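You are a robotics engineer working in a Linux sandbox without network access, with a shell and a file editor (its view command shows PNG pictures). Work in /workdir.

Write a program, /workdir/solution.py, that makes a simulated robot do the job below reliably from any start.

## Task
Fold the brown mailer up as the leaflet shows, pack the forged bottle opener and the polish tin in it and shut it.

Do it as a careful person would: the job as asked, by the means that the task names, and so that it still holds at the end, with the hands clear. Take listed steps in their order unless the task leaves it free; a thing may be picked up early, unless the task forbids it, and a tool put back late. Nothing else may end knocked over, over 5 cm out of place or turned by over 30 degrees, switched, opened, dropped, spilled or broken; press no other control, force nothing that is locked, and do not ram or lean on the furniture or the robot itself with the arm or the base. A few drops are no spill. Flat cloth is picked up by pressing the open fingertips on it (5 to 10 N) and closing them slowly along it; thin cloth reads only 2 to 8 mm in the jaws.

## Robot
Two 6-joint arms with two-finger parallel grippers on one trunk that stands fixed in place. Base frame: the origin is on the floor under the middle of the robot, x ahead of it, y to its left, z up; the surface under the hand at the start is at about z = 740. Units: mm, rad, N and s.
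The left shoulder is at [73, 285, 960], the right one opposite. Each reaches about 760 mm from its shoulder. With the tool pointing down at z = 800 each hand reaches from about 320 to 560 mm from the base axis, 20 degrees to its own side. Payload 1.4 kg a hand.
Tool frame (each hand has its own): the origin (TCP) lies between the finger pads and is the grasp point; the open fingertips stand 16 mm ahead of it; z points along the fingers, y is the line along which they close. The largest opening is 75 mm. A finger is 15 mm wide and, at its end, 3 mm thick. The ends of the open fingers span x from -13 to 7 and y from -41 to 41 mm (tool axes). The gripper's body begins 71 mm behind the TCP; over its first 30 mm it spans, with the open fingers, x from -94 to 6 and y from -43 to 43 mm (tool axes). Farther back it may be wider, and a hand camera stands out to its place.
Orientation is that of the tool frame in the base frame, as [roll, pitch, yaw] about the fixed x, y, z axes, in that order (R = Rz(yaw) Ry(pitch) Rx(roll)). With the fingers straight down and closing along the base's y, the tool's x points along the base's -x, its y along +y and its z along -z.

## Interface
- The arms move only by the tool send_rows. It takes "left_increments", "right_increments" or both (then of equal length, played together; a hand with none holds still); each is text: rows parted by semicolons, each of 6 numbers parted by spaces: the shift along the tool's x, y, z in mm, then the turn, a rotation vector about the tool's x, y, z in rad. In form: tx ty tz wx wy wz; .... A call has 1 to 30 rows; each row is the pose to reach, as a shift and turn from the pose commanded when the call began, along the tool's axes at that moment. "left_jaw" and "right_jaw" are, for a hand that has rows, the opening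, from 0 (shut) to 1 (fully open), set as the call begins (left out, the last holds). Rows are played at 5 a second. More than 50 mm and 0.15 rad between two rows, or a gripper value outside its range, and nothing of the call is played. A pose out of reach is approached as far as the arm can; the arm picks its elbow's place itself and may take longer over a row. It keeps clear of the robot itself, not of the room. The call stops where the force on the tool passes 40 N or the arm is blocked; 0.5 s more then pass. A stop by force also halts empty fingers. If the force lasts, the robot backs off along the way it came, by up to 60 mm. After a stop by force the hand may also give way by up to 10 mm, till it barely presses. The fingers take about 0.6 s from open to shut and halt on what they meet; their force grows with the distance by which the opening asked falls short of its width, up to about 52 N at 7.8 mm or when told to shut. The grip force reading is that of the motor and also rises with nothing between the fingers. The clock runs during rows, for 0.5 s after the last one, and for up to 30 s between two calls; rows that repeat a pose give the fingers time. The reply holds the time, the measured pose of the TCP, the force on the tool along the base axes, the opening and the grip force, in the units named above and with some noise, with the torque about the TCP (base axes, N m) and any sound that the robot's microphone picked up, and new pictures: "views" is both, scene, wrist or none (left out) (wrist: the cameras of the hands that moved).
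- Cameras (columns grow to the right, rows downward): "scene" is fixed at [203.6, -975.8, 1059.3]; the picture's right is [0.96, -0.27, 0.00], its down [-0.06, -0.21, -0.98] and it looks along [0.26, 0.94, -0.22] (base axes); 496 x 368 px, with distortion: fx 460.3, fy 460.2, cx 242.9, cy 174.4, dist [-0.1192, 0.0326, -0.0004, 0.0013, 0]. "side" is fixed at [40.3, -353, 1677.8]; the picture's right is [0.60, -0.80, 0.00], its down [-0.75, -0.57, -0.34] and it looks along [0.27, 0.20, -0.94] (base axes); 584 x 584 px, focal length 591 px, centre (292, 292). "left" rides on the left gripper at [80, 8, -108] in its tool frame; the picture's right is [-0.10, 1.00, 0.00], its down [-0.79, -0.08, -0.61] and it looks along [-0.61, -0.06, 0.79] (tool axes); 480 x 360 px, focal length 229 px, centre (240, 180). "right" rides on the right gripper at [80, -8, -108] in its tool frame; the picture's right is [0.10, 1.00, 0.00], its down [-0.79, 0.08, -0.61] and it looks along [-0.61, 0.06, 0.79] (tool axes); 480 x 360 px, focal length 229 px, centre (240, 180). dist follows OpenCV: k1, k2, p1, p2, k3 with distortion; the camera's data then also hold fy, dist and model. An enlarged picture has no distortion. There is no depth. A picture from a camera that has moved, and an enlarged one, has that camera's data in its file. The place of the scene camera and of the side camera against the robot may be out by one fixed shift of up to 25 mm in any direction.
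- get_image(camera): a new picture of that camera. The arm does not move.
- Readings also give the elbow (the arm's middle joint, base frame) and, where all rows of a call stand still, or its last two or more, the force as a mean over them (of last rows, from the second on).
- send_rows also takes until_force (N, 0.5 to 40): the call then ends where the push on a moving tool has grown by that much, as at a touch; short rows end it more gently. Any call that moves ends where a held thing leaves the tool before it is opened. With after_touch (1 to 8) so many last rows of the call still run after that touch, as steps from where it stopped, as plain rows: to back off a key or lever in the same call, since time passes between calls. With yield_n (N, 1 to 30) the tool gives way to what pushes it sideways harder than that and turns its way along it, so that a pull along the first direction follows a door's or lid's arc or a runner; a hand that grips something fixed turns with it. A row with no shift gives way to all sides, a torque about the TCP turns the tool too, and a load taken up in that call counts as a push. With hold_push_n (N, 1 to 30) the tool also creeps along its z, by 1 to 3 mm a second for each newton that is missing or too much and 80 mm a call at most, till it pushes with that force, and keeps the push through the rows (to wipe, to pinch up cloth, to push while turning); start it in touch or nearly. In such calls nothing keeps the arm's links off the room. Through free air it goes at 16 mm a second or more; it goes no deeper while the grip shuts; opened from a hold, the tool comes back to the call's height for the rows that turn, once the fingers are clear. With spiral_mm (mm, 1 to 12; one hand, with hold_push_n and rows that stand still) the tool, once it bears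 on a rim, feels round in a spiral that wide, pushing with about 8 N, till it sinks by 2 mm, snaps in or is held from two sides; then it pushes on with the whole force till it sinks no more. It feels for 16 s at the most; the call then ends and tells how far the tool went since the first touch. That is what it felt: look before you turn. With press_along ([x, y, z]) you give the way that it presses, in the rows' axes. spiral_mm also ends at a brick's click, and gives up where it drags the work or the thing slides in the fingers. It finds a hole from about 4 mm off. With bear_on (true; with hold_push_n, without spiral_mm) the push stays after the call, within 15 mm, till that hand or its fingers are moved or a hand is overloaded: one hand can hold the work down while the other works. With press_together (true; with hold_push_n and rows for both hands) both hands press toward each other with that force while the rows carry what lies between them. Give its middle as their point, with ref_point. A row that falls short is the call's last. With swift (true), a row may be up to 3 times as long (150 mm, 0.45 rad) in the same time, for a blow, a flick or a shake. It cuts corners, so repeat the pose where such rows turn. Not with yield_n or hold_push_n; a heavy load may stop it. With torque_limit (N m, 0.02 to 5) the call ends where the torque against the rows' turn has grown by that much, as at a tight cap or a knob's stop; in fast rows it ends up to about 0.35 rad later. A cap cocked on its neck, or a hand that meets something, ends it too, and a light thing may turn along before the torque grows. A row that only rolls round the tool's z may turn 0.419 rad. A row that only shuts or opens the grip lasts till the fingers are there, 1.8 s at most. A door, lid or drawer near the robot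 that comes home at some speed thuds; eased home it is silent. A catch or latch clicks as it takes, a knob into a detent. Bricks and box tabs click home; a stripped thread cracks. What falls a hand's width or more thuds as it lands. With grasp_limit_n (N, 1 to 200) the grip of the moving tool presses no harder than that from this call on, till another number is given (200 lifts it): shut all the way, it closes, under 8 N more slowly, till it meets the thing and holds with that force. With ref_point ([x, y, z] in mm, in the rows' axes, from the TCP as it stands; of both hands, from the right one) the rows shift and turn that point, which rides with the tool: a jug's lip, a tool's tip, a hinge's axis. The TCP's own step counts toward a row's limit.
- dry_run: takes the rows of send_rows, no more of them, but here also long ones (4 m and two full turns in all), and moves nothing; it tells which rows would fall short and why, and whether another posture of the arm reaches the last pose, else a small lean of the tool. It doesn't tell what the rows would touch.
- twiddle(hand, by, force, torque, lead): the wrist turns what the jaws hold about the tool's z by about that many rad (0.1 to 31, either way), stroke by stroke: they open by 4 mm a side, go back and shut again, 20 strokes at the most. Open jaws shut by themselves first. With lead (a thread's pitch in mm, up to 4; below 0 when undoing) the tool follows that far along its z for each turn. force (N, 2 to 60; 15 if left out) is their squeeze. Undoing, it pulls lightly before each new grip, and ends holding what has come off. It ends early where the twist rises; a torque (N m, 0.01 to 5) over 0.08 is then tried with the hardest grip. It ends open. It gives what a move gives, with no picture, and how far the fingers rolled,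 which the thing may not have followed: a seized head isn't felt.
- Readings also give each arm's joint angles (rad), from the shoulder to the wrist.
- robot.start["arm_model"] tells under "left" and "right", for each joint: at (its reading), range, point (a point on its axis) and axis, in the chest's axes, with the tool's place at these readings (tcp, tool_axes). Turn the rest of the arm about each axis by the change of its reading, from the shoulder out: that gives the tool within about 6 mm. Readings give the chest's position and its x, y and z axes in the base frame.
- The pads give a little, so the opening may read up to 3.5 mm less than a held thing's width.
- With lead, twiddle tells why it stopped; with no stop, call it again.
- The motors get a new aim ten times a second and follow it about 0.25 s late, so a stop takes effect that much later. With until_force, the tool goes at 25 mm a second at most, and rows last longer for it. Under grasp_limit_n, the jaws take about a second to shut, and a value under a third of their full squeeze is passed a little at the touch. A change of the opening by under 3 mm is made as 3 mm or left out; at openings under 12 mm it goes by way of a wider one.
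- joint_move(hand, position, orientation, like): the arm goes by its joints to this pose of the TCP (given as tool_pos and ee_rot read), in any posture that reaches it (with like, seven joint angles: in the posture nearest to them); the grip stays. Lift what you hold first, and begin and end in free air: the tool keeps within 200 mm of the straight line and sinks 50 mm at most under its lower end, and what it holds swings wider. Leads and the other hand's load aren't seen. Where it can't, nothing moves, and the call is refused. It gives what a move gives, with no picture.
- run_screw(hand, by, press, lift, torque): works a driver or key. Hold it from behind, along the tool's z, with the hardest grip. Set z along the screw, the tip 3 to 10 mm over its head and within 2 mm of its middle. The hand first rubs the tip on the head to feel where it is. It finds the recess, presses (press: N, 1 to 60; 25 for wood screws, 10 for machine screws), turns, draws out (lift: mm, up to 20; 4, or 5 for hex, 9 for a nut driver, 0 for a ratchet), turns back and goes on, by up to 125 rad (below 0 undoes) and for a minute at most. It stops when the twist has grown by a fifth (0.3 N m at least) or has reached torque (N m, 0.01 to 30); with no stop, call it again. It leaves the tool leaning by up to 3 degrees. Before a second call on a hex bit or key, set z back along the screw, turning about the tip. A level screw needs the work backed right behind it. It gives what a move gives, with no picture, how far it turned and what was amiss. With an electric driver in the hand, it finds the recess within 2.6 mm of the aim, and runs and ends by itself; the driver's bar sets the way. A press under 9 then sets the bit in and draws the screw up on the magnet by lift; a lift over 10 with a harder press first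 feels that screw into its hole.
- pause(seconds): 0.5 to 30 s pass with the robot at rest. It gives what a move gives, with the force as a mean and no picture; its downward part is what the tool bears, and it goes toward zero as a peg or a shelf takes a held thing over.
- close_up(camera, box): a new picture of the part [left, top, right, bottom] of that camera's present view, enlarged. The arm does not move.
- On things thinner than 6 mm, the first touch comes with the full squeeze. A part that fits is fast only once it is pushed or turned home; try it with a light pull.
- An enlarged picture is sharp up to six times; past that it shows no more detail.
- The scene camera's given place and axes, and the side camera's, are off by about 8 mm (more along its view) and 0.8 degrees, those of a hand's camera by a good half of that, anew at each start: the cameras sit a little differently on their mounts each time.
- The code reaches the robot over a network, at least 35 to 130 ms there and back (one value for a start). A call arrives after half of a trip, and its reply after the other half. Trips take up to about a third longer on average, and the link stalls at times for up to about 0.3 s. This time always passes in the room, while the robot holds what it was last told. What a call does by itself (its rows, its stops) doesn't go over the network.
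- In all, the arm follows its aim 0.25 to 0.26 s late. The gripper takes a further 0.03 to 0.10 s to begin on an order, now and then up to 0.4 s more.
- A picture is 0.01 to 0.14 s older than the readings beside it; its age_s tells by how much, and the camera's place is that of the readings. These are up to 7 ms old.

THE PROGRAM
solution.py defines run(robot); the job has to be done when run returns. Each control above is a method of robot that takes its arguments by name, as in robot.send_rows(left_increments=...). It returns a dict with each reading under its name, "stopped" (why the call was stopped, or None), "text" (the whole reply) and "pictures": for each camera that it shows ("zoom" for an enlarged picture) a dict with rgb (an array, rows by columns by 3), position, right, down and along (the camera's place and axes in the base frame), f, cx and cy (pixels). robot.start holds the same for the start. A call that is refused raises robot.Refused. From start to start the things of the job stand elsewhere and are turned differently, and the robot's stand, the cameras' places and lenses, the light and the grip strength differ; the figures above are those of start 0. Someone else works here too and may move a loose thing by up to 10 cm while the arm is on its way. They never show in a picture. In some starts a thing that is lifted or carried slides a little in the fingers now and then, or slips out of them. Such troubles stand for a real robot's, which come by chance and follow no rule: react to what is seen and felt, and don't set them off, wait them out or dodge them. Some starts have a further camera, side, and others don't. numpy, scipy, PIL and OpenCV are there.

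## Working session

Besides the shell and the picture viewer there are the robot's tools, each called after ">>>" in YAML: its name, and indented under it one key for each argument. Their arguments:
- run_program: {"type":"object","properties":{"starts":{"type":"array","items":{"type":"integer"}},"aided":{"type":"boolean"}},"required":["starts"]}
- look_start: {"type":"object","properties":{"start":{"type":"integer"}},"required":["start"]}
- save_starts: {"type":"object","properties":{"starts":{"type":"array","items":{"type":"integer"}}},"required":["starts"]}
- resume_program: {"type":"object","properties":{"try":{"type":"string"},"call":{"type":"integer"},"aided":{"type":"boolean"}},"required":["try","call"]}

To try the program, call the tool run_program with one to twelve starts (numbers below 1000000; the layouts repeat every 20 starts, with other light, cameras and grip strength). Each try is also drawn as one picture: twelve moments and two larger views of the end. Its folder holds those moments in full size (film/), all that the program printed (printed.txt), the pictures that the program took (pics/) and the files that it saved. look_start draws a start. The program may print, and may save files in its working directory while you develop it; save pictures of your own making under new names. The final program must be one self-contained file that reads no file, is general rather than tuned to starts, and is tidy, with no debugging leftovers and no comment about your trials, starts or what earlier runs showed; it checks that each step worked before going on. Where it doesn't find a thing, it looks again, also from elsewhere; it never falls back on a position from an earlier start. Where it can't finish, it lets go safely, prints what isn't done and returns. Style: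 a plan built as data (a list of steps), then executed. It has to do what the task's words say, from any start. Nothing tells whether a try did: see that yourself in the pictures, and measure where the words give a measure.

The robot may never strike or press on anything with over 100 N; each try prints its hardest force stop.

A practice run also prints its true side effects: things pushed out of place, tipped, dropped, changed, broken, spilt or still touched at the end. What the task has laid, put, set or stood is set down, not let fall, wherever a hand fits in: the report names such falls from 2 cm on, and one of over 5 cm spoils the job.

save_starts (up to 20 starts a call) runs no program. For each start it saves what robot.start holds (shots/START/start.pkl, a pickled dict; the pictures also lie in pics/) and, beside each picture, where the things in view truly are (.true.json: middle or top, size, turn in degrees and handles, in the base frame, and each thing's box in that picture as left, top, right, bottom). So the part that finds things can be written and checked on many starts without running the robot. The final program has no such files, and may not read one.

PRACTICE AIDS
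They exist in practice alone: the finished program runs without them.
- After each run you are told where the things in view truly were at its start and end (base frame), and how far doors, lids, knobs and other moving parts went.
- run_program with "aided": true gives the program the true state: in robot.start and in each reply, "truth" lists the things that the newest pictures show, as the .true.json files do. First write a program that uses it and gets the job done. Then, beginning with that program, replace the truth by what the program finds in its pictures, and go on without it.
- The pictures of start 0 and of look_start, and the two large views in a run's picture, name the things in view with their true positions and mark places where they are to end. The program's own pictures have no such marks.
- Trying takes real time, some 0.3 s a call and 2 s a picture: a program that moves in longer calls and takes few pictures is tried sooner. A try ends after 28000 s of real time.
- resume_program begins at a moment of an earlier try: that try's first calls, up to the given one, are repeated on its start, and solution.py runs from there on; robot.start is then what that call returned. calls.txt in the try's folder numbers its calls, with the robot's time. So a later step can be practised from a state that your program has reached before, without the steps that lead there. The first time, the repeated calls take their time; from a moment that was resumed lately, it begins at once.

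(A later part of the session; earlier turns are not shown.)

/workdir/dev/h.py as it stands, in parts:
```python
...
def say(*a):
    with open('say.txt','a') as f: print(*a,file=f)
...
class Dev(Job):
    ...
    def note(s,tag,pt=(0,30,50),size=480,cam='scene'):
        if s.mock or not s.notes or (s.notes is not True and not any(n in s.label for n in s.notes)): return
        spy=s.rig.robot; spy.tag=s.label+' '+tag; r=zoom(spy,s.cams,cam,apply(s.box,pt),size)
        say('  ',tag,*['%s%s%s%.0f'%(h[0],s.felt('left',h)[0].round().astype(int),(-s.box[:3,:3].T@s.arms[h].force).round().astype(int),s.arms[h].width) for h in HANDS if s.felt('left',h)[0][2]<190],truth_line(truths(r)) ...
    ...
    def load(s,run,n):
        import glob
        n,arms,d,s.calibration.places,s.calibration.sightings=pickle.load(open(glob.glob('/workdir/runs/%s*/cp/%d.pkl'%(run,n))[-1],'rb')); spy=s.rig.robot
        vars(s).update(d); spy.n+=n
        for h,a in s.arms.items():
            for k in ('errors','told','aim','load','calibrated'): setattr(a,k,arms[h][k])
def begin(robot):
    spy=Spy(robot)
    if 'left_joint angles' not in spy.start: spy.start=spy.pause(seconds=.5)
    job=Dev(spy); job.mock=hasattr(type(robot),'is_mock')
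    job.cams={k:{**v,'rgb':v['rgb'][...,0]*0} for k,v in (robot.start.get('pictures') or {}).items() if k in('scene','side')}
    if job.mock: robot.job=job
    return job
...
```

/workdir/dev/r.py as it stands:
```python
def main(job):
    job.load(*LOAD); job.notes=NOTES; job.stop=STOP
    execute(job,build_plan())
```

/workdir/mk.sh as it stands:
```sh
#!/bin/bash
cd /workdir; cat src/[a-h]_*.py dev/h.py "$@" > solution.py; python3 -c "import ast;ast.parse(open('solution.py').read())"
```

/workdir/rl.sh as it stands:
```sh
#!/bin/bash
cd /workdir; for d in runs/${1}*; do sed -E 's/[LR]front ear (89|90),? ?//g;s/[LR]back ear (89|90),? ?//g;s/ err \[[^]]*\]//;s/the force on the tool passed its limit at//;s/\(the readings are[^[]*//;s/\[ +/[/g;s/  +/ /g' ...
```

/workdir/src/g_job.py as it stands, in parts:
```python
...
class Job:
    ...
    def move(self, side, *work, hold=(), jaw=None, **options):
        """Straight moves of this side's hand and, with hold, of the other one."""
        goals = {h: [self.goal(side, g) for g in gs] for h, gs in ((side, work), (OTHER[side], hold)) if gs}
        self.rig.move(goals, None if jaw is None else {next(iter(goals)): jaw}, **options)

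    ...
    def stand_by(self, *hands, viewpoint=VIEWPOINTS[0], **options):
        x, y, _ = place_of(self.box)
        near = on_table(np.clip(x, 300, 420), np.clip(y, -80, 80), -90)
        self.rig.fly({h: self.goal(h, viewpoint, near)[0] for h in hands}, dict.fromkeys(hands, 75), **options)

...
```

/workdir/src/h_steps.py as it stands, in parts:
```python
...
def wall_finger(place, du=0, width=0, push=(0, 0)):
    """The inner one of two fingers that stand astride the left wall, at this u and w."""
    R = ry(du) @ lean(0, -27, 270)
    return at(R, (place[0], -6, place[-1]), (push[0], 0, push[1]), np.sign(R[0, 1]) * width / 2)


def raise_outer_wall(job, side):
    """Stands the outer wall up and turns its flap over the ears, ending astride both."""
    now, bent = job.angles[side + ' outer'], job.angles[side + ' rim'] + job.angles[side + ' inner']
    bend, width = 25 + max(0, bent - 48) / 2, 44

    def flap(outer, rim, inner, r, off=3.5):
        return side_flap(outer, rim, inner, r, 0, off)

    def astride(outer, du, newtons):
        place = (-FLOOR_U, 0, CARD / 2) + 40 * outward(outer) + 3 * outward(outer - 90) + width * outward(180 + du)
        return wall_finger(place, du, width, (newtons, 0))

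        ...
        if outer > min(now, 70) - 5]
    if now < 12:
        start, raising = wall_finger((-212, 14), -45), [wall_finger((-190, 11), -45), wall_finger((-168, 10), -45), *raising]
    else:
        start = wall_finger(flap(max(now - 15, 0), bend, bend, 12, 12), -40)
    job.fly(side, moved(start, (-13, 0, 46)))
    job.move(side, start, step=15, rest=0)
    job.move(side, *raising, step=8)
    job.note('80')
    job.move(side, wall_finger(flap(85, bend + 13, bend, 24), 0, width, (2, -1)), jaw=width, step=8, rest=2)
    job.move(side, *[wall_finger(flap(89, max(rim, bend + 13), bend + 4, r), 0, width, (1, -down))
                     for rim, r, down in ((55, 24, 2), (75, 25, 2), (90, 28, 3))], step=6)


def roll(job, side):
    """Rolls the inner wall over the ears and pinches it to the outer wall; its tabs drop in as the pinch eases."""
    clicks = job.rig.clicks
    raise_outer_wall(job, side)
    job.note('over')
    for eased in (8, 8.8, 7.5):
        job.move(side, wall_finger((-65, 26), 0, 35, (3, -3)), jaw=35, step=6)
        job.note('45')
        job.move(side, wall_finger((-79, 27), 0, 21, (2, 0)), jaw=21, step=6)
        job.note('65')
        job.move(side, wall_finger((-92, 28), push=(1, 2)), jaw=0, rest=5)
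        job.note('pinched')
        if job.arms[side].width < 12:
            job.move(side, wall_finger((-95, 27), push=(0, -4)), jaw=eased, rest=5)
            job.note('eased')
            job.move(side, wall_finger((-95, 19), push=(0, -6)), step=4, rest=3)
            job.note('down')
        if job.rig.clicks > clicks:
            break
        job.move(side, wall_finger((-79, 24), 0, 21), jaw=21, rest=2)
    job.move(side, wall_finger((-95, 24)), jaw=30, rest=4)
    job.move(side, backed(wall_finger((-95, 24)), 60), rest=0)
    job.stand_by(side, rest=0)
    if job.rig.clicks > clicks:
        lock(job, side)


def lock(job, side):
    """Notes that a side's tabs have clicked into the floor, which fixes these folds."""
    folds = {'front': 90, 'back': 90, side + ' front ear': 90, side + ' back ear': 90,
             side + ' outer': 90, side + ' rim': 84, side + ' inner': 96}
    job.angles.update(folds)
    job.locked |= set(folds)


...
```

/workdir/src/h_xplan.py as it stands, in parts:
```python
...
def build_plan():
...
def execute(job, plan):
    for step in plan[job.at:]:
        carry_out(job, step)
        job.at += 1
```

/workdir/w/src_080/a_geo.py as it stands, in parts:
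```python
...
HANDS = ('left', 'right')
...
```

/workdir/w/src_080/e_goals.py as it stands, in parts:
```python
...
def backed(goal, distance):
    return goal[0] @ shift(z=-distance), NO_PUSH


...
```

```bash
cd /workdir && ./rl.sh 085 | head -80; cat sheet.py; cat lg.py; ls w
```

```text
 up r[87 33 33][0 -1 -5]2 [378, -17, 741] -92 0 | back 87, front 83, Lfront ear 95, Rback ear 91, Rfront ear 95, Rinner 30, Rrim 13
 held r[84 35 35][-3 2 -13]2 [378, -17, 741] -92 0 | back 90, front 83, Lfront ear 95, Rback ear 93, Rfront ear 95, Rinner 30, Rrim 13
 80 l[-85 -5 80][2 3 -1]0 r[85 34 34][-2 1 -11]2 [378, -17, 741] -92 0 | back 90, front 83, Lfront ear 95, Linner 25, Louter 84, Lrim 32, Rback ear 93, Rfront ear 95, Rinner 30, Rrim 13
 over l[-85 -5 45][1 0 -4]44 r[85 34 34][-3 1 -12]2 [378, -17, 741] -92 0 | back 90, front 83, Lfront ear 95, Linner 40, Louter 90, Lrim 81, Rback ear 93, Rfront ear 95, Rinner 30, Rrim 13
 45 l[-80 -5 29][2 -1 -5]35 r[84 35 34][-2 1 -12]2 [378, -17, 741] -92 0 | back 90, front 84, Lfront ear 94, Linner 52, Louter 90, Lrim 88, Rback ear 93, Rfront ear 95, Rinner 30, Rrim 13
 65 l[-90 -6 27][-1 -2 3]20 r[84 35 34][-2 1 -12]2 [378, -17, 742] -91 0 | back 90, front 84, Lback ear 91, Lfront ear 92, Linner 72, Louter 90, Lrim 89, Rback ear 93, Rfront ear 95, Rinner 30, Rrim 13
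 pinched l[-94 -8 27][-1 -2 2]8 r[85 35 34][-2 0 -11]2 [378, -18, 742] -91 0 | back 89, front 83, Linner 104, Louter 90, Lrim 76, Rback ear 94, Rfront ear 95, Rinner 30, Rrim 13
 eased l[-93 -4 29][-2 -2 -5]9 r[85 35 35][-2 0 -11]2 [378, -18, 741] -91 0 | back 89, front 83, Linner 104, Louter 90, Lrim 77, Rback ear 94, Rfront ear 95, Rinner 30, Rrim 13
 ~~ 289 heard: click, click
 down l[-93 -2 25][0 3 -17]9 r[86 35 34][-2 0 -10]2 [378, -18, 741] -91 0 | back 89, front 88, Linner 100, Louter 90, Lrim 81, Rback ear 94, Rfront ear 95, Rinner 30, Rrim 13
OK roll_first_side #0 n=297 t=677 0.81 [378. -13. -92.] Rinner 24/30
 seated l[-91 -2 58][-1 1 -25]0 [379, -17, 741] -93 0 | back 90, front 88, Linner 86, Louter 90, Lrim 94, Rfront ear 95
OK seat l #0 n=306 t=693 0.79 [379. -13. -92.] Lrim 84/93 Linner 96/86 Rinner 24/30
 80 l[-25 -13 7][2 1 -25]0 r[85 -4 79][-3 2 0]0 [380, -17, 741] -93 0 | back 89, front 88, Linner 86, Louter 90, Lrim 93, Rfront ear 95, Rinner 40, Router 84, Rrim 20
 over l[-25 -13 7][2 2 -27]0 r[84 -4 46][-1 -1 -4]44 [380, -17, 741] -93 0 | back 90, front 88, Linner 86, Louter 90, Lrim 93, Rfront ear 95, Rinner 67, Router 90, Rrim 54
 45 l[-25 -12 7][3 2 -27]0 r[79 -5 28][-2 0 -4]35 [380, -17, 741] -93 0 | back 90, front 88, Linner 86, Louter 90, Lrim 93, Rback ear 91, Rfront ear 93, Rinner 77, Router 90, Rrim 65
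 65 l[-25 -12 7][1 2 -26]0 r[88 -6 26][2 -2 3]20 [380, -17, 741] -93 0 | back 90, front 88, Linner 86, Louter 90, Lrim 93, Rback ear 91, Rfront ear 93, Rinner 93, Router 90, Rrim 68
 pinched l[-25 -12 7][2 2 -26]0 r[94 -6 26][1 -3 2]8 [380, -17, 741] -93 0 | back 90, front 88, Linner 86, Louter 90, Lrim 93, Rinner 112, Router 90, Rrim 68
 eased l[-25 -12 7][2 2 -26]0 r[93 -3 27][3 -3 -6]8 [380, -17, 741] -93 0 | back 90, front 88, Linner 86, Louter 90, Lrim 93, Rinner 113, Router 90, Rrim 67
 down l[-25 -12 7][2 2 -26]0 r[93 -1 28][-1 4 -28]8 [380, -17, 741] -93 0 | back 90, front 88, Linner 86, Louter 90, Lrim 93, Rinner 113, Router 90, Rrim 67
 45 l[-25 -12 7][1 2 -26]0 r[80 -8 24][-3 2 0]35 [380, -18, 741] -93 0 | back 90, front 88, Linner 86, Louter 90, Lrim 93, Rinner 94, Router 90, Rrim 50
 65 l[-25 -12 7][2 3 -26]0 r[88 -7 25][-1 0 4]20 [380, -17, 741] -93 0 | back 90, front 88, Linner 86, Louter 90, Lrim 93, Rinner 106, Router 90, Rrim 56
 pinched l[-25 -12 7][2 2 -26]0 r[94 -8 26][-3 2 2]8 [380, -17, 741] -93 0 | back 90, front 88, Linner 86, Louter 90, Lrim 93, Rinner 120, Router 90, Rrim 59
 eased l[-25 -12 7][2 2 -26]0 r[93 -6 25][0 0 -3]9 [380, -18, 741] -93 0 | back 90, front 88, Linner 86, Louter 90, Lrim 93, Rinner 119, Router 90, Rrim 60
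 down l[-25 -12 7][2 2 -26]0 r[94 -9 16][0 1 -6]9 [380, -18, 741] -93 0 | back 90, front 88, Linner 86, Louter 90, Lrim 93, Rinner 118, Router 90, Rrim 61
 45 l[-25 -12 7][2 3 -26]0 r[80 -8 24][0 -2 0]35 [380, -18, 741] -93 0 | back 90, front 88, Linner 86, Louter 90, Lrim 93, Rinner 96, Router 90, Rrim 49
 65 l[-25 -12 7][2 2 -27]0 r[89 -9 25][0 -2 3]20 [380, -18, 741] -93 0 | back 90, front 88, Linner 86, Louter 90, Lrim 93, Rinner 109, Router 90, Rrim 54
 pinched l[-25 -12 7][2 2 -26]0 r[95 -9 25][1 -3 7]8 [380, -18, 741] -93 0 | back 90, front 88, Linner 86, Louter 90, Lrim 93, Rinner 121, Router 90, Rrim 58
 eased l[-25 -12 7][2 2 -26]0 r[94 -5 26][2 -2 -2]9 [380, -18, 741] -93 0 | back 90, front 88, Linner 86, Louter 90, Lrim 93, Rinner 120, Router 90, Rrim 60
 down l[-25 -11 7][1 2 -26]0 r[93 -3 23][-1 4 -16]9 [380, -18, 741] -93 0 | back 90, front 88, Linner 86, Louter 90, Lrim 93, Rinner 119, Router 90, Rrim 61
NOT roll_second_side #0 n=356 t=758 0.70 [380. -13. -92.] Lrim 84/93 Linner 96/86 Router 57/52 Rrim 51/37 Rinner 62/71
 over l[-26 -14 6][2 1 -27]0 r[76 -7 44][-4 3 -1]44 [381, -18, 741] -93 0 | back 89, front 88, Linner 86, Louter 90, Lrim 93, Rinner 79, Router 90, Rrim 41
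 45 l[-26 -14 6][3 2 -26]0 r[80 -7 28][-1 1 -2]35 [381, -18, 741] -93 0 | back 89, front 88, Linner 86, Louter 90, Lrim 93, Rinner 94, Router 90, Rrim 48
 65 l[-27 -14 5][2 2 -26]0 r[88 -7 27][1 -2 2]21 [381, -18, 741] -93 0 | back 89, front 88, Linner 86, Louter 90, Lrim 93, Rinner 107, Router 90, Rrim 53
 pinched l[-27 -14 5][2 2 -26]0 r[94 -6 28][-2 2 2]8 [381, -18, 741] -93 0 | back 89, front 88, Linner 86, Louter 90, Lrim 93, Rinner 122, Router 90, Rrim 57
 eased l[-26 -14 6][2 2 -26]0 r[93 -4 27][0 1 -3]8 [381, -18, 741] -93 0 | back 89, front 88, Linner 86, Louter 90, Lrim 93, Rinner 120, Router 90, Rrim 59
 down l[-27 -14 6][2 2 -26]0 r[93 -3 28][-3 6 -26]8 [381, -18, 741] -93 0 | back 89, front 88, Linner 86, Louter 90, Lrim 93, Rinner 120, Router 90, Rrim 60
 45 l[-27 -14 6][1 2 -25]0 r[80 -7 26][-2 -1 0]35 [381, -18, 741] -93 0 | back 89, front 88, Linner 87, Louter 90, Lrim 93, Rinner 96, Router 90, Rrim 47
 65 l[-27 -14 6][1 2 -26]0 r[88 -6 26][1 -2 3]20 [381, -18, 741] -93 0 | back 89, front 88, Linner 87, Louter 90, Lrim 93, Rback ear 91, Rfront ear 91, Rinner 110, Router 90, Rrim 52
 pinched l[-26 -14 6][2 2 -26]0 r[94 -7 26][2 -3 7]8 [381, -18, 741] -93 0 | back 89, front 88, Linner 87, Louter 90, Lrim 93, Rinner 122, Router 90, Rrim 58
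 eased l[-26 -14 6][2 2 -26]0 r[93 -4 26][1 0 0]9 [381, -18, 741] -93 0 | back 89, front 88, Linner 87, Louter 90, Lrim 93, Rinner 120, Router 90, Rrim 59
 down l[-27 -14 6][2 2 -26]0 r[93 -4 20][-1 1 -7]9 [381, -18, 741] -93 0 | back 89, front 88, Linner 87, Louter 90, Lrim 93, Rinner 118, Router 90, Rrim 62
 45 l[-26 -14 6][2 4 -27]0 r[80 -7 24][-3 2 1]35 [381, -18, 741] -93 0 | back 89, front 88, Linner 87, Louter 90, Lrim 93, Rinner 97, Router 90, Rrim 48
 65 l[-26 -14 6][2 2 -25]0 r[89 -8 25][1 -1 3]19 [381, -18, 741] -93 0 | back 89, front 88, Linner 87, Louter 90, Lrim 93, Rinner 110, Router 90, Rrim 53
 pinched l[-26 -14 6][2 2 -26]0 r[95 -8 24][0 0 4]8 [381, -18, 741] -93 0 | back 89, front 88, Linner 87, Louter 90, Lrim 93, Rinner 122, Router 90, Rrim 58
 eased l[-26 -14 6][2 2 -26]0 r[94 -4 26][2 -2 -1]9 [381, -18, 741] -93 0 | back 89, front 88, Linner 87, Louter 90, Lrim 93, Rinner 120, Router 90, Rrim 59
 down l[-26 -13 6][2 2 -26]0 r[93 -2 24][-1 3 -16]9 [381, -18, 741] -93 0 | back 89, front 88, Linner 87, Louter 90, Lrim 93, Rinner 119, Router 90, Rrim 61
NOT roll_second_side #1 n=405 t=825 0.68 [381. -16. -93.] Lrim 84/93 Linner 96/87 Router 58/52 Rrim 45/37 Rinner 69/72
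 over l[-25 -12 8][1 2 -24]0 r[75 -6 43][-3 1 0]44 [382, -19, 741] -93 0 | back 89, front 88, Linner 87, Louter 90, Lrim 93, Rinner 80, Router 89, Rrim 41
 45 l[-25 -12 8][1 2 -25]0 r[78 -5 29][-1 0 -3]35 [382, -19, 741] -93 0 | back 89, front 88, Linner 87, Louter 90, Lrim 93, Rback ear 91, Rfront ear 92, Rinner 94, Router 90, Rrim 48
 65 l[-25 -12 8][2 2 -25]0 r[87 -5 28][0 -1 2]20 [382, -19, 741] -93 0 | back 89, front 88, Linner 87, Louter 90, Lrim 93, Rback ear 91, Rfront ear 92, Rinner 109, Router 89, Rrim 53
 pinched l[-25 -12 8][2 2 -26]0 r[93 -7 27][0 0 3]8 [382, -19, 741] -93 0 | back 89, front 88, Linner 87, Louter 90, Lrim 93, Rinner 122, Router 91, Rrim 57
 eased l[-25 -12 8][2 2 -25]0 r[92 -3 28][2 0 -5]8 [382, -19, 741] -93 0 | back 89, front 88, Linner 87, Louter 90, Lrim 93, Rinner 120, Router 90, Rrim 59
 down l[-25 -12 8][1 2 -26]0 r[92 -2 28][-2 7 -27]8 [382, -19, 741] -93 0 | back 89, front 88, Linner 87, Louter 90, Lrim 93, Rinner 120, Router 90, Rrim 60
 45 l[-25 -12 8][2 2 -25]0 r[78 -6 26][-4 0 0]35 [382, -19, 741] -93 0 | back 89, front 88, Linner 87, Louter 90, Lrim 93, Rinner 97, Router 90, Rrim 47
 65 l[-25 -12 8][1 3 -25]0 r[87 -7 26][-1 0 2]20 [382, -19, 741] -93 0 | back 89, front 88, Linner 87, Louter 90, Lrim 93, Rback ear 91, Rfront ear 91, Rinner 109, Router 89, Rrim 52
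 pinched l[-25 -12 8][2 2 -26]0 r[93 -8 26][0 -1 5]8 [382, -19, 741] -93 0 | back 89, front 88, Linner 87, Louter 90, Lrim 93, Rinner 122, Router 90, Rrim 58
 eased l[-25 -12 8][2 2 -25]0 r[93 -4 27][1 -1 -3]9 [382, -19, 741] -93 0 | back 89, front 88, Linner 87, Louter 90, Lrim 93, Rinner 120, Router 90, Rrim 59
 down l[-25 -12 8][2 2 -26]0 r[92 -4 19][1 1 -4]9 [382, -19, 741] -93 0 | back 89, front 88, Linner 87, Louter 90, Lrim 93, Rinner 118, Router 90, Rrim 61
 45 l[-25 -12 8][1 3 -26]0 r[80 -8 24][-1 -2 0]33 [382, -19, 741] -93 0 | back 89, front 88, Linner 87, Louter 90, Lrim 93, Rinner 99, Router 90, Rrim 48
 65 l[-25 -12 8][1 2 -26]0 r[87 -7 26][1 -2 3]21 [382, -19, 741] -93 0 | back 89, front 88, Linner 87, Louter 90, Lrim 93, Rinner 110, Router 89, Rrim 52
 pinched l[-25 -12 8][2 2 -26]0 r[93 -7 27][1 -2 2]8 [382, -19, 741] -93 0 | back 89, front 88, Linner 87, Louter 90, Lrim 93, Rinner 122, Router 91, Rrim 57
 eased l[-25 -12 8][1 2 -25]0 r[93 -4 28][3 -1 -8]8 [382, -19, 741] -93 0 | back 89, front 88, Linner 87, Louter 90, Lrim 93, Rinner 122, Router 90, Rrim 57
 down l[-25 -11 8][1 2 -25]0 r[92 -3 27][-1 5 -28]8 [382, -19, 741] -93 0 | back 89, front 88, Linner 87, Louter 90, Lrim 93, Rinner 121, Router 90, Rrim 58
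NOT roll_second_side #2 n=453 t=891 0.70 [382. -15. -92.] Lrim 84/93 Linner 96/87 Router 52/52 Rrim 31/37 Rinner 78/73
 over l[-26 -12 8][2 1 -25]0 r[76 -6 43][-4 3 -2]44 [383, -20, 741] -93 0 | back 89, front 89, Linner 87, Louter 90, Lrim 93, Rinner 80, Router 89, Rrim 40
 45 l[-26 -12 8][2 1 -26]0 r[80 -6 26][-3 1 -2]35 [383, -20, 741] -93 0 | back 89, front 89, Linner 87, Louter 90, Lrim 93, Rback ear 91, Rfront ear 91, Rinner 95, Router 90, Rrim 48
 65 l[-26 -12 8][2 2 -26]0 r[88 -6 27][-1 0 3]20 [383, -20, 741] -93 0 | back 89, front 89, Linner 87, Louter 90, Lrim 93, Rback ear 91, Rfront ear 91, Rinner 110, Router 90, Rrim 52
 pinched l[-26 -12 8][1 2 -26]0 r[94 -7 26][1 -1 3]8 [383, -20, 741] -93 0 | back 89, front 89, Linner 87, Louter 90, Lrim 93, Rinner 122, Router 90, Rrim 57
 eased l[-26 -11 8][1 2 -26]0 r[93 -4 28][0 0 -4]8 [383, -20, 741] -93 0 | back 89, front 89, Linner 87, Louter 90, Lrim 93, Rinner 121, Router 90, Rrim 58
 down l[-26 -11 8][1 2 -25]0 r[92 -1 29][-1 5 -28]8 [383, -20, 741] -93 0 | back 89, front 89, Linner 87, Louter 90, Lrim 93, Rinner 120, Router 90, Rrim 60
 45 l[-26 -11 8][2 2 -26]0 r[79 -7 26][-4 0 0]35 [383, -20, 741] -93 0 | back 89, front 89, Linner 87, Louter 90, Lrim 92, Rinner 97, Router 90, Rrim 47
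 65 l[-26 -11 8][2 3 -26]0 r[88 -7 26][1 -2 3]20 [383, -20, 741] -93 0 | back 89, front 89, Linner 87, Louter 90, Lrim 92, Rinner 110, Router 90, Rrim 52
 pinched l[-26 -11 8][2 2 -26]0 r[95 -7 26][-1 1 2]8 [383, -20, 741] -93 0 | back 89, front 89, Linner 87, Louter 90, Lrim 92, Rinner 122, Router 90, Rrim 58
 eased l[-26 -11 8][1 2 -26]0 r[93 -6 26][0 0 -3]8 [383, -20, 741] -93 0 | back 89, front 89, Linner 87, Louter 90, Lrim 92, Rinner 120, Router 90, Rrim 59
 down l[-26 -11 8][2 2 -25]0 r[93 -7 18][-1 2 -12]8 [383, -20, 741] -93 0 | back 89, front 89, Linner 87, Louter 90, Lrim 92, Rinner 120, Router 90, Rrim 60
 45 l[-26 -11 8][2 2 -26]0 r[81 -8 25][-6 2 0]33 [383, -20, 741] -93 0 | back 89, front 89, Linner 87, Louter 90, Lrim 92, Rinner 99, Router 90, Rrim 48
 65 l[-26 -11 8][2 2 -26]0 r[88 -8 25][0 -1 4]21 [383, -20, 741] -93 0 | back 89, front 89, Linner 87, Louter 90, Lrim 92, Rfront ear 91, Rinner 110, Router 90, Rrim 51
 pinched l[-26 -11 8][2 2 -26]0 r[94 -8 25][2 -3 4]8 [383, -20, 741] -93 0 | back 89, front 89, Linner 87, Louter 90, Lrim 92, Rinner 122, Router 91, Rrim 57
 eased l[-26 -11 8][1 2 -25]0 r[93 -5 27][1 0 -1]8 [383, -20, 741] -93 0 | back 89, front 89, Linner 87, Louter 90, Lrim 92, Rinner 122, Router 90, Rrim 57
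import sys,pickle,glob,cv2,numpy as np
def sheet(run,cols=4,sel=None,w=470,cams=None):
    d=sorted(glob.glob('/workdir/runs/%s*'%run))[-1]; L=pickle.load(open(d+'/log.pkl','rb')); ims=[]
    for i,(n,k,r,tag) in enumerate(L):
        if i==0: continue
        for c,p in (r.get('pictures') or {}).items():
            if cams and c not in cams: continue
            im=p['rgb'][:,:,::-1].astype('f4'); im=np.clip(im*125/im.mean()*.85,0,255).astype('u1'); s=w/im.shape[1]; im=cv2.resize(im,None,fx=s,fy=s,interpolation=cv2.INTER_AREA)
            H=int(w*.75); o=np.zeros((H,w,3),'u1'); a=max(0,(im.shape[0]-H)//2); im=im[a:a+H]; o[:im.shape[0],:im.shape[1]]=im[:,:w]
            cv2.putText(o,'%d %s'%(len(ims),tag),(3,14),0,.5,(0,255,255),1); ims.append(o)
    print(d,len(ims))
    if sel: ims=[ims[i] for i in sel if -len(ims)<=i<len(ims)]
    while len(ims)%cols: ims.append(ims[0]*0)
    cv2.imwrite('/workdir/w/o.png',np.vstack([np.hstack(ims[i:i+cols]) for i in range(0,len(ims),cols)]))
if __name__=='__main__':
    a=sys.argv; sheet(a[1],int(a[2]) if len(a)>2 else 4,list(eval(a[3])) if len(a)>3 and a[3] else None,int(a[4]) if len(a)>4 else 400,a[5].split(',') if len(a)>5 else None)
import pickle,sys,glob,numpy as np
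d=sorted(glob.glob('/workdir/runs/%s*'%sys.argv[1]))[-1]; L=pickle.load(open(d+'/log.pkl','rb'))
last=int(open(d+'/calls.txt').read().split('\n')[-2].split()[0]); o=last-(len(L)-1)
H=sys.argv[4:] or ['left','right']
for i,(n,k,r,t) in enumerate(L):
    if int(sys.argv[2])<=i+o<=int(sys.argv[3]) and 'left_width' in r:
        print(i+o,n[:4],*['%s%s F%s w%.1f g%.0f'%(h[0],np.round(r[h+'_tool_pos']).astype(int).tolist(),np.round(r[h+'_contact_force']).astype(int).tolist(),r[h+'_width'],r[h+'_finger_force']) for h in H])
body.pkl
dry.py
dry2.py
dry3.py
f1.py
f2.py
fit.py
flat.py
grip.py
h1.py
kin.py
kp.py
lay.py
look.py
m_scene0.png
m_scene1.png
m_side0.png
m_side1.png
model.py
model2.py
o.png
outline.py
p1.py
q.py
q1.py
q2.py
q3.py
q4.py
q5.py
rect.png
rect_s.png
s0_left.png
s0_right.png
s0_scene.png
s0_side.png
s1.py
s2.py
scan.py
sh.py
src_072
src_080
t1.py
t2.py
t3.py
t4.py
t5.py
t6.py
trace.py
z_b.png
z_b1.png
z_b2.png
z_b3.png
z_b4.png
z_blank.png
z_l.png
z_l1.png
z_l2.png
z_l3.png
z_leaf.png
z_op.png
z_tin.png
```

```bash
cd /workdir && grep -h -E "crease_rim" runs/08[12]*/say.txt | cut -c1-150; for r in 082_start14 082_start2 ; do echo $r; ./rl.sh $r | grep -E "roll|pinched|eased|over |45 |65 |heard" | head -20; done; ls runs/085_start6*/cp runs/082_start14*/cp runs/082_start2*/cp; cat /tmp/r.py
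```

```text
OK  crease_rim l #0 n=77 t=180 0.88 [306. -14. -85.] err [ 1.2 -0.7  0.1] Lrim 15/17 Linner 23/24
OK  crease_rim r #0 n=109 t=250 0.88 [302. -13. -86.] err [ 1.3 -0.2  0.2] Rrim 17/21 Rinner 22/22
OK  crease_rim l #0 n=78 t=178 0.87 [314.   2. -94.] err [-0.  -0.9 -0.5] Lrim 19/19 Linner 21/24
OK  crease_rim r #0 n=110 t=248 0.87 [313.   3. -94.] err [ 0.1 -0.7 -0.4] Rrim 21/19 Rinner 19/22
OK  crease_rim l #0 n=104 t=225 0.88 [302.  -8. -86.] err [0.9 0.5 0.3] Lrim 21/22 Linner 19/20
OK  crease_rim r #0 n=136 t=295 0.87 [301.  -8. -86.] err [1.5 1.  0.2] Rrim 19/14 Rinner 24/30
082_start14
OK calibrate #0 n=45 t=109 0.87 [306. -12. -86.]
OK lift_back_ear r #0 n=153 t=345 0.87 [303. -12. -86.] Rback ear 25/23
 ~~ 253 heard: click, click
OK roll_first_side #0 n=265 t=641 0.76 [384. -13. -92.]
NOT roll_second_side #0 n=287 t=697 0.68 [385. -15. -92.] Router 51/51 Rrim 42/51 Rinner 51/43
NOT roll_second_side #1 n=307 t=741 0.72 [385. -14. -92.] Rback ear 84/92 Router 25/23 Rrim 20/50 Rinner 70/43
NOT roll_second_side #2 n=327 t=781 0.76 [386. -15. -93.] Router 20/18 Rrim 26/46 Rinner 61/40
NOT roll_second_side #3 n=347 t=822 0.77 [387. -15. -93.] Router 21/17 Rrim 13/46 Rinner 72/40
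FAILED could not roll the right wall in
082_start2
 ~~ 253 heard: click, click
OK roll_first_side #0 n=266 t=640 0.79 [378. -10. -91.]
 ~~ 280 heard: click, click
OK roll_second_side #0 n=291 t=691 0.80 [378. -10. -91.] Rrim 82/88 Rinner 98/91
NOT bring_home #11 n=474 t=1045 0.84 [477. -244. -48.] Rwing 129/93 Rinner 98/92
runs/082_start14/cp:
109.pkl
124.pkl
138.pkl
153.pkl
167.pkl
180.pkl
200.pkl
219.pkl
238.pkl
24.pkl
265.pkl
287.pkl
307.pkl
327.pkl
347.pkl
35.pkl
45.pkl
60.pkl
7.pkl
77.pkl
8.pkl
9.pkl
92.pkl

runs/082_start2/cp:
10.pkl
110.pkl
125.pkl
139.pkl
154.pkl
168.pkl
181.pkl
201.pkl
220.pkl
239.pkl
25.pkl
266.pkl
291.pkl
308.pkl
325.pkl
338.pkl
351.pkl
36.pkl
390.pkl
399.pkl
408.pkl
418.pkl
429.pkl
439.pkl
444.pkl
449.pkl
454.pkl
459.pkl
46.pkl
464.pkl
469.pkl
474.pkl
479.pkl
484.pkl
489.pkl
494.pkl
61.pkl
7.pkl
78.pkl
9.pkl
93.pkl

runs/085_start6/cp:
297.pkl
306.pkl
356.pkl
405.pkl
453.pkl
500.pkl
def main(job):
    job.load('082_start6',265); job.notes=['roll','seat']; job.stop='pack'; job.most=6
    pass
    execute(job,build_plan())
```

```bash
cd /workdir && python3 - <<'EOF'
import re
s=open('src/h_steps.py').read()
a=s.index("    job.note('80')"); b=s.index("def lock(job, side):")
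s=s[:a]+'''    job.note('80')
    job.move(side, wall_finger(flap(85, bend + 13, bend, 20), 0, width, (2, -1)), jaw=width, step=8, rest=2)
    job.move(side, *[wall_finger(flap(89, max(rim, bend + 13), bend + 6, r), 0, width, (1, -down))
                     for rim, r, down in ((55, RR + 3, 3), (75, RR, 4), (88, RR, 5))], step=5)


RR, DD = 15, 24


def roll(job, side):
    """Rolls the inner wall over the ears and pinches it to the outer wall; its tabs drop in as the pinch eases."""
    clicks = job.rig.clicks
    raise_outer_wall(job, side)
    job.note('over')
    for eased in (8.8, 7.5):
        job.move(side, wall_finger((DD - 100, 42), 0, DD, (2, -5)), jaw=DD, step=4, rest=2)
        job.note('narrow')
        job.move(side, wall_finger((DD - 100, 30), 0, DD, (2, -4)), step=4)
        job.note('low')
        job.move(side, wall_finger((-70, 15), 0, 30, (2, 0)), jaw=30, step=6)
        job.note('wide')
        job.move(side, wall_finger((-92, 15), push=(1, 2)), jaw=0, rest=5)
        job.note('pinched')
        if job.arms[side].width < 12:
            job.move(side, wall_finger((-95, 15), push=(0, -3)), jaw=eased, rest=5)
            job.note('eased')
            job.move(side, wall_finger((-95, 10), push=(0, -4)), step=4, rest=3)
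            job.note('down')
        if job.rig.clicks > clicks:
            break
        job.move(side, wall_finger((-79, 24), 0, 21), jaw=21, rest=2)
    job.move(side, wall_finger((-95, 24)), jaw=30, rest=4)
    job.move(side, backed(wall_finger((-95, 24)), 60), rest=0)
    job.stand_by(side, rest=0)
    if job.rig.clicks > clicks:
        lock(job, side)


'''+s[b:]
s=s.replace("bend, width = 25 + max(0, bent - 48) / 2, 44","bend, width = 25 + max(0, bent - 48) / 2, 36")
open('src/h_steps.py','w').write(s)
EOF
cat > res2.sh <<'EOF'
#!/bin/bash
# res2.sh "RUN:N RUN:N ..." NOTES STOP most [extra]: picks the checkpoint whose arm readings match the resumed state
cd /workdir; cat > /tmp/r.py <<EOT
def main(job):
    job.pick('$1'.split()); job.notes=$2; job.stop=$3; job.most=${4:-99}
    ${5:-pass}
    execute(job,build_plan())
EOT
./mk.sh /tmp/r.py
EOF
chmod +x res2.sh
python3 - <<'EOF'
s=open('/workdir/dev/h.py').read()
s=s.replace("def begin(robot):",'''    def pick(s,names):
        import glob
        def off(x):
            run,n=x.split(':')[:2]; a=pickle.load(open(glob.glob('/workdir/runs/%s/cp/%s.pkl'%(run,n))[-1],'rb'))[1]
            return sum(np.abs(a[h]['q']-s.arms[h].q).sum() for h in HANDS)
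        x=min(names,key=off); run,n,*step=x.split(':'); s.load(run,int(n)); say('resumed',x,'%.4f'%off(x))
        if step: s.at=next(i for i,p in enumerate(build_plan()) if step[0].replace('_',' ') in p.name)
def begin(robot):''')
open('/workdir/dev/h.py','w').write(s)
EOF
./res2.sh "085_start6:306:roll_the_right 082_start14:265:roll_the_right 082_start2:266:roll_the_right 082_start6:265:roll_the_left" "['roll','seat']" "'pack'" 2
```

```text
(no output)
```

>>> resume_program:
  try: "085_start6"
  call: 306
  aided: true

```text
start 6: the program ran to its end; ended at 826 s after 87 calls; force stops 0; side effects: none; picture: runs/086_start6/film.png
truly, at the start (base frame, mm): brown mailer middle [508.0, 122.0, 741.0], turned 79.0 degrees; forged bottle opener middle [523.0, -261.0, 750.0], turned -133.0 degrees; brown mailer inside top [504.0, 123.0, 743.0], turned 79.0 degrees; polish tin middle [617.0, 431.0, 750.0], turned -136.0 degrees; brown mailer right lid wing middle [366.0, 258.0, 741.0], turned to 0.0 degrees (shut 90.0, open 0.0); brown mailer right back ear middle [451.0, 255.0, 741.0], turned to 0.0 degrees (shut 90.0, open 0.0); brown mailer right inner wall middle [544.0, 303.0, 741.0], turned to 0.0 degrees (shut 90.0, open 0.0); brown mailer right wall top middle [538.0, 274.0, 741.0], turned to 0.0 degrees (shut 90.0, open 0.0)
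truly, at the end (base frame, mm): brown mailer middle [379.0, -19.0, 741.0], turned -94.0 degrees; forged bottle opener middle [523.0, -261.0, 750.0], turned -133.0 degrees; brown mailer inside top [383.0, -20.0, 743.0], turned -94.0 degrees; polish tin middle [617.0, 431.0, 750.0], turned -136.0 degrees; brown mailer right lid wing middle [429.0, -129.0, 851.0], turned to 0.2 degrees (shut 90.0, open 0.0); brown mailer left lid wing middle [444.0, 82.0, 851.0], turned to 0.2 degrees (shut 90.0, open 0.0); brown mailer right wall top middle [370.0, -150.0, 787.0], turned to 33.4 degrees (shut 90.0, open 0.0); brown mailer right inner wall middle [371.0, -127.0, 800.0], turned to 71.2 degrees (shut 90.0, open 0.0); brown mailer left wall top middle [386.0, 76.0, 794.0], turned to 92.7 degrees (shut 90.0, open 0.0); brown mailer right outer wall middle [371.0, -134.0, 763.0], turned to 52.1 degrees (shut 90.0, open 0.0); brown mailer left outer wall middle [386.0, 79.0, 768.0], turned to 89.5 degrees (shut 90.0, open 0.0); brown mailer tuck flap middle [437.0, -24.0, 927.0], turned to 0.2 degrees (shut 90.0, open 0.0); brown mailer left front ear middle [354.0, 78.0, 767.0], turned to 89.5 degrees (shut 90.0, open 0.0); brown mailer right back ear middle [404.0, -117.0, 767.0], turned to 89.0 degrees (shut 90.0, open 0.0); brown mailer left inner wall middle [386.0, 72.0, 768.0], turned to 86.6 degrees (shut 90.0, open 0.0); brown mailer left back ear middle [418.0, 73.0, 767.0], turned to 89.5 degrees (shut 90.0, open 0.0)
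truly, parts that move: brown mailer right lid wing turns from 90 (shut) to 0 (open) degrees: 0 at the start, 0 to 0.3 on the way, 0.2 at the end; brown mailer right back ear turns from 90 (shut) to 0 (open) degrees: 0 at the start, 0 to 93.7 on the way, 89 at the end; brown mailer right inner wall turns from 90 (shut) to 0 (open) degrees: 0 at the start, 0 to 126.3 on the way, 71.2 at the end; brown mailer right wall top turns from 90 (shut) to 0 (open) degrees: 0 at the start, 0 to 60.5 on the way, 33.4 at the end; brown mailer left inner wall turns from 90 (shut) to 0 (open) degrees: 19 at the start, 19 to 104.3 on the way, 86.6 at the end; brown mailer left front ear turns from 90 (shut) to 0 (open) degrees: 95.4 at the start, 89.5 to 95.4 on the way, 89.5 at the end; brown mailer left wall top turns from 90 (shut) to 0 (open) degrees: 21.9 at the start, 21.9 to 94 on the way, 92.7 at the end; brown mailer right front ear turns from 90 (shut) to 0 (open) degrees: 95.3 at the start, 88.9 to 95.3 on the way, 89 at the end
```

>>> resume_program:
  try: "082_start14"
  call: 265
  aided: true

```text
start 14: the program ran to its end; ended at 726 s after 50 calls; force stops 3, the hardest at 48 N; side effects: none; picture: runs/087_start14/film.png
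truly, at the start (base frame, mm): brown mailer middle [334.0, -61.0, 741.0], turned -73.0 degrees; forged bottle opener middle [376.0, -364.0, 750.0], turned -136.0 degrees; brown mailer inside top [337.0, -60.0, 743.0], turned -73.0 degrees; polish tin middle [304.0, 308.0, 750.0], turned 63.0 degrees; brown mailer right wall top middle [380.0, -209.0, 741.0], turned to 0.0 degrees (shut 90.0, open 0.0); brown mailer right front ear middle [291.0, -199.0, 741.0], turned to -0.0 degrees (shut 90.0, open 0.0); brown mailer left inner wall middle [278.0, 115.0, 741.0], turned to 0.0 degrees (shut 90.0, open 0.0); brown mailer left wall top middle [287.0, 87.0, 741.0], turned to 0.0 degrees (shut 90.0, open 0.0); brown mailer right outer wall middle [371.0, -180.0, 741.0], turned to -0.0 degrees (shut 90.0, open 0.0); brown mailer right inner wall middle [389.0, -237.0, 741.0], turned to 0.0 degrees (shut 90.0, open 0.0); brown mailer left outer wall middle [296.0, 58.0, 741.0], turned to -0.0 degrees (shut 90.0, open 0.0); brown mailer left back ear middle [376.0, 78.0, 741.0], turned to 0.0 degrees (shut 90.0, open 0.0); brown mailer right back ear middle [447.0, -151.0, 741.0], turned to 0.0 degrees (shut 90.0, open 0.0); brown mailer left front ear middle [220.0, 29.0, 741.0], turned to -0.0 degrees (shut 90.0, open 0.0); brown mailer left lid wing middle [460.0, 90.0, 741.0], turned to 0.0 degrees (shut 90.0, open 0.0); brown mailer front wall middle [255.0, -86.0, 741.0], turned to 0.0 degrees (shut 90.0, open 0.0)
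truly, at the end (base frame, mm): brown mailer middle [394.0, -13.0, 741.0], turned -92.0 degrees; forged bottle opener middle [376.0, -364.0, 750.0], turned -136.0 degrees; brown mailer inside top [398.0, -13.0, 743.0], turned -92.0 degrees; polish tin middle [304.0, 308.0, 750.0], turned 63.0 degrees; brown mailer right inner wall middle [390.0, -143.0, 807.0], turned to 38.5 degrees (shut 90.0, open 0.0); brown mailer right lid wing middle [453.0, -121.0, 851.0], turned to 0.2 degrees (shut 90.0, open 0.0); brown mailer right wall top middle [389.0, -152.0, 780.0], turned to 33.2 degrees (shut 90.0, open 0.0); brown mailer left lid wing middle [460.0, 91.0, 851.0], turned to 0.2 degrees (shut 90.0, open 0.0); brown mailer left wall top middle [397.0, 82.0, 795.0], turned to 86.1 degrees (shut 90.0, open 0.0); brown mailer right outer wall middle [390.0, -131.0, 759.0], turned to 41.3 degrees (shut 90.0, open 0.0); brown mailer right front ear middle [358.0, -105.0, 767.0], turned to 93.7 degrees (shut 90.0, open 0.0); brown mailer left front ear middle [364.0, 83.0, 767.0], turned to 89.5 degrees (shut 90.0, open 0.0); brown mailer left outer wall middle [397.0, 86.0, 768.0], turned to 89.4 degrees (shut 90.0, open 0.0); brown mailer left inner wall middle [397.0, 79.0, 769.0], turned to 93.1 degrees (shut 90.0, open 0.0); brown mailer right back ear middle [424.0, -108.0, 768.0], turned to 91.8 degrees (shut 90.0, open 0.0); brown mailer left back ear middle [430.0, 81.0, 768.0], turned to 89.5 degrees (shut 90.0, open 0.0)
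truly, parts that move: brown mailer right wall top turns from 90 (shut) to 0 (open) degrees: 0 at the start, -0.4 to 69.2 on the way, 33.2 at the end; brown mailer right front ear turns from 90 (shut) to 0 (open) degrees: -0 at the start, -4.8 to 159.5 on the way, 93.7 at the end; brown mailer left inner wall turns from 90 (shut) to 0 (open) degrees: 0 at the start, -0.6 to 111.4 on the way, 93.1 at the end; brown mailer left wall top turns from 90 (shut) to 0 (open) degrees: 0 at the start, -0.2 to 87.3 on the way, 86.1 at the end; brown mailer right outer wall turns from 90 (shut) to 0 (open) degrees: -0 at the start, -0.1 to 80.3 on the way, 41.3 at the end; brown mailer right inner wall turns from 90 (shut) to 0 (open) degrees: 0 at the start, -0.5 to 70 on the way, 38.5 at the end; brown mailer left outer wall turns from 90 (shut) to 0 (open) degrees: -0 at the start, -0.1 to 90.6 on the way, 89.4 at the end; brown mailer left back ear turns from 90 (shut) to 0 (open) degrees: 0 at the start, 0 to 156.6 on the way, 89.5 at the end
```

```bash
cd /workdir && cat > rr.sh <<'EOF'
#!/bin/bash
# roll digest
./rl.sh "$1" 's/l\[-[23][0-9] [^]]*\]\[[^]]*\][0-9]+ //;s/\[[-0-9]+, [-0-9]+, 74[0-9]\] [-0-9]+ [01] \|//;s/[LR](front|back) ear [0-9]+,? ?//g;s/Linner [0-9]+, Louter 90, Lrim [0-9]+, (Rinner [0-9]+, Router)/\1/;s/back (89|90), //' | head -${2:-60}
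EOF
chmod +x rr.sh; ./rr.sh 086; ./rr.sh 087
```

```text
resumed 085_start6:306:roll_the_right 0.0000
 80 r[84 -4 79][-4 3 0]0  front 88, Rinner 42, Router 83, Rrim 21
 over r[88 -3 53][-1 0 -3]36  front 88, Rinner 85, Router 86, Rrim 34
 narrow r[84 -3 44][-2 0 -5]24  front 88, Rinner 108, Router 90, Rrim 32
 low r[85 -4 32][-1 0 -4]24  front 88, Rinner 122, Router 90, Rrim 29
 wide r[82 -5 18][-2 1 -2]30  front 88, Rinner 126, Router 90, Rrim 25
 pinched r[93 -3 17][0 -1 -1]8  front 88, Rinner 124, Router 91, Rrim 56
 eased r[93 -2 17][1 -1 -2]10  front 88, Rinner 122, Router 90, Rrim 55
 down r[92 0 16][-1 1 -12]9  front 88, Rinner 120, Router 90, Rrim 59
 narrow r[87 -11 38][0 -1 2]22  front 88, Rinner 110, Router 90, Rrim 40
 low r[87 -10 28][1 -2 -2]22  front 88, Rinner 113, Router 90, Rrim 44
 wide r[83 -7 17][-3 1 -3]30  front 88, Rinner 111, Router 90, Rrim 43
 pinched r[94 -7 15][-2 0 0]8  front 88, Rinner 123, Router 91, Rrim 56
 eased r[94 -4 17][2 -1 -3]9  front 88, Rinner 120, Router 90, Rrim 59
 down r[93 -2 17][-2 4 -15]9  front 88, Rinner 119, Router 90, Rrim 60
NOT roll_second_side #0 n=351 t=761 0.68 [378. -14. -93.] Lrim 84/93 Linner 96/86 Router 52/52 Rrim 49/33 Rinner 52/71
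 over r[79 -6 45][-3 4 0]36  front 89, Rinner 87, Router 90, Rrim 38
 narrow r[85 -6 43][0 -2 -2]24  front 89, Rinner 101, Router 90, Rrim 43
 low r[85 -7 32][0 0 -3]24  front 89, Rinner 108, Router 90, Rrim 46
 wide r[82 -6 18][-3 2 -2]30  front 89, Rinner 108, Router 89, Rrim 46
 pinched r[93 -5 17][2 -2 0]8  front 89, Rinner 123, Router 91, Rrim 56
 eased r[93 -6 16][2 -2 0]10  front 89, Rinner 122, Router 90, Rrim 56
 down r[92 -5 15][1 1 -8]9  front 89, Rinner 120, Router 90, Rrim 59
 narrow r[86 -11 37][-1 -1 3]24  front 89, Rinner 107, Router 89, Rrim 41
 low r[85 -10 31][-1 0 -4]24  front 89, Rinner 108, Router 90, Rrim 46
 wide r[83 -7 17][-4 1 -3]30  front 89, Rinner 108, Router 89, Rrim 45
 pinched r[94 -7 16][1 -1 0]8  front 89, Rinner 123, Router 91, Rrim 56
 eased r[93 -3 17][2 -1 -4]9  front 89, Rinner 120, Router 90, Rrim 59
 down r[92 -2 16][0 4 -16]9  front 89, Rinner 119, Router 90, Rrim 60
NOT roll_second_side #1 n=393 t=826 0.71 [378. -14. -93.] Lrim 84/93 Linner 96/87 Router 56/52 Rrim 43/33 Rinner 56/71
STOPPED
real 178 s  front 89, Rinner 71, Router 52, Rrim 33
resumed 082_start14:265:roll_the_right 0.0000
 80 r[85 -7 81][-3 2 0]0  back 86, front 88, Linner 93, Louter 89, Lrim 86, Rinner 31, Router 79, Rrim 33
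 over r[94 -5 56][-1 2 -10]36  back 86, front 88, Linner 93, Louter 89, Lrim 86, Rinner 47, Router 74, Rrim 69
 narrow r[95 -6 53][-6 8 -29]25  back 86, front 88, Linner 93, Louter 89, Lrim 86, Rinner 66, Router 78, Rrim 56
 !! 280 stopped in row 3 (right hand): 48 N (the reading []
 TROUBLE roll_second_side 280 stopped in row 3 (right hand): 48 N ['roll_second_side:1749', 'roll:1684', 'move:976']
 failed r[98 -7 52][-3 7 -17]25  back 86, front 88, Linner 93, Louter 89, Lrim 86, Rinner 66, Router 78, Rrim 57
NOT roll_second_side #0 n=290 t=684 0.73 [382. -12. -92.] Router 41/41 Rrim 3/33 Rinner 68/38
 80 r[73 -5 74][-2 1 -1]0  back 86, front 88, Linner 93, Louter 89, Lrim 86, Rinner 46, Router 75, Rrim 43
 over r[89 -3 59][-1 5 -27]36  back 86, front 88, Linner 93, Louter 89, Lrim 86, Rinner 61, Router 60, Rrim 58
 narrow r[90 -5 54][-6 10 -34]25  back 86, front 88, Linner 93, Louter 89, Lrim 86, Rinner 66, Router 62, Rrim 54
 !! 305 stopped in row 3 (right hand): 47 N (the reading []
 TROUBLE roll_second_side 305 stopped in row 3 (right hand): 47 N ['roll_second_side:1749', 'roll:1684', 'move:976']
 failed r[91 -6 55][-2 6 -17]24  back 87, front 88, Linner 93, Louter 89, Lrim 86, Rinner 65, Router 62, Rrim 54
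NOT roll_second_side #1 n=315 t=725 0.73 [382. -12. -92.] Router 42/41 Rrim 1/33 Rinner 70/38
STOPPED
real 98 s  back 87, front 88, Linner 93, Louter 89, Lrim 86, Rinner 38, Router 41, Rrim 33
```

```bash
cd /workdir && python3 - <<'EOF'
s=open('src/h_steps.py').read()
a=s.index("    job.note('80')"); b=s.index("def lock(job, side):")
s=s[:a]+'''    job.note('80')
    job.move(side, wall_finger(flap(85, bend + 13, bend, 24), 0, width, (2, -1)), jaw=width, step=8, rest=2)
    job.move(side, *[wall_finger(flap(89, max(rim, bend + 13), bend + 4, r), 0, width, (1, -down))
                     for rim, r, down in ((55, 24, 2), (75, 25, 2), (90, 28, 3))], step=6)


def roll(job, side):
    """Rolls the inner wall over the ears and pinches it to the outer wall; its tabs drop in as the pinch eases."""
    clicks = job.rig.clicks
    raise_outer_wall(job, side)
    job.note('over')
    for eased in (8.8, 7.5):
        job.move(side, wall_finger((-65, 26), 0, 35, (3, -3)), jaw=35, step=6)
        job.note('45')
        job.move(side, wall_finger((-68, 13), 0, 32, (2, 0)), jaw=32, step=6)
        job.note('65')
        job.move(side, wall_finger((-92, 13), push=(1, 2)), jaw=0, rest=5)
        job.note('pinched')
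        if job.arms[side].width < 12:
            job.move(side, wall_finger((-95, 14), push=(0, -3)), jaw=eased, rest=5)
            job.note('eased')
            job.move(side, wall_finger((-95, 10), push=(0, -4)), step=4, rest=3)
            job.note('down')
        if job.rig.clicks > clicks:
            break
        job.move(side, wall_finger((-79, 24), 0, 21), jaw=21, rest=2)
    job.move(side, wall_finger((-95, 24)), jaw=30, rest=4)
    job.move(side, backed(wall_finger((-95, 24)), 60), rest=0)
    job.stand_by(side, rest=0)
    if job.rig.clicks > clicks:
        lock(job, side)


'''+s[b:]
s=s.replace("bend, width = 25 + max(0, bent - 48) / 2, 36","bend, width = 25 + max(0, bent - 48) / 2, 44")
open('src/h_steps.py','w').write(s)
EOF
./res2.sh "085_start6:306:roll_the_right 082_start14:265:roll_the_right 082_start2:266:roll_the_right 082_start6:265:roll_the_left" "['roll','seat']" "'pack'" 2
```

```text
(no output)
```

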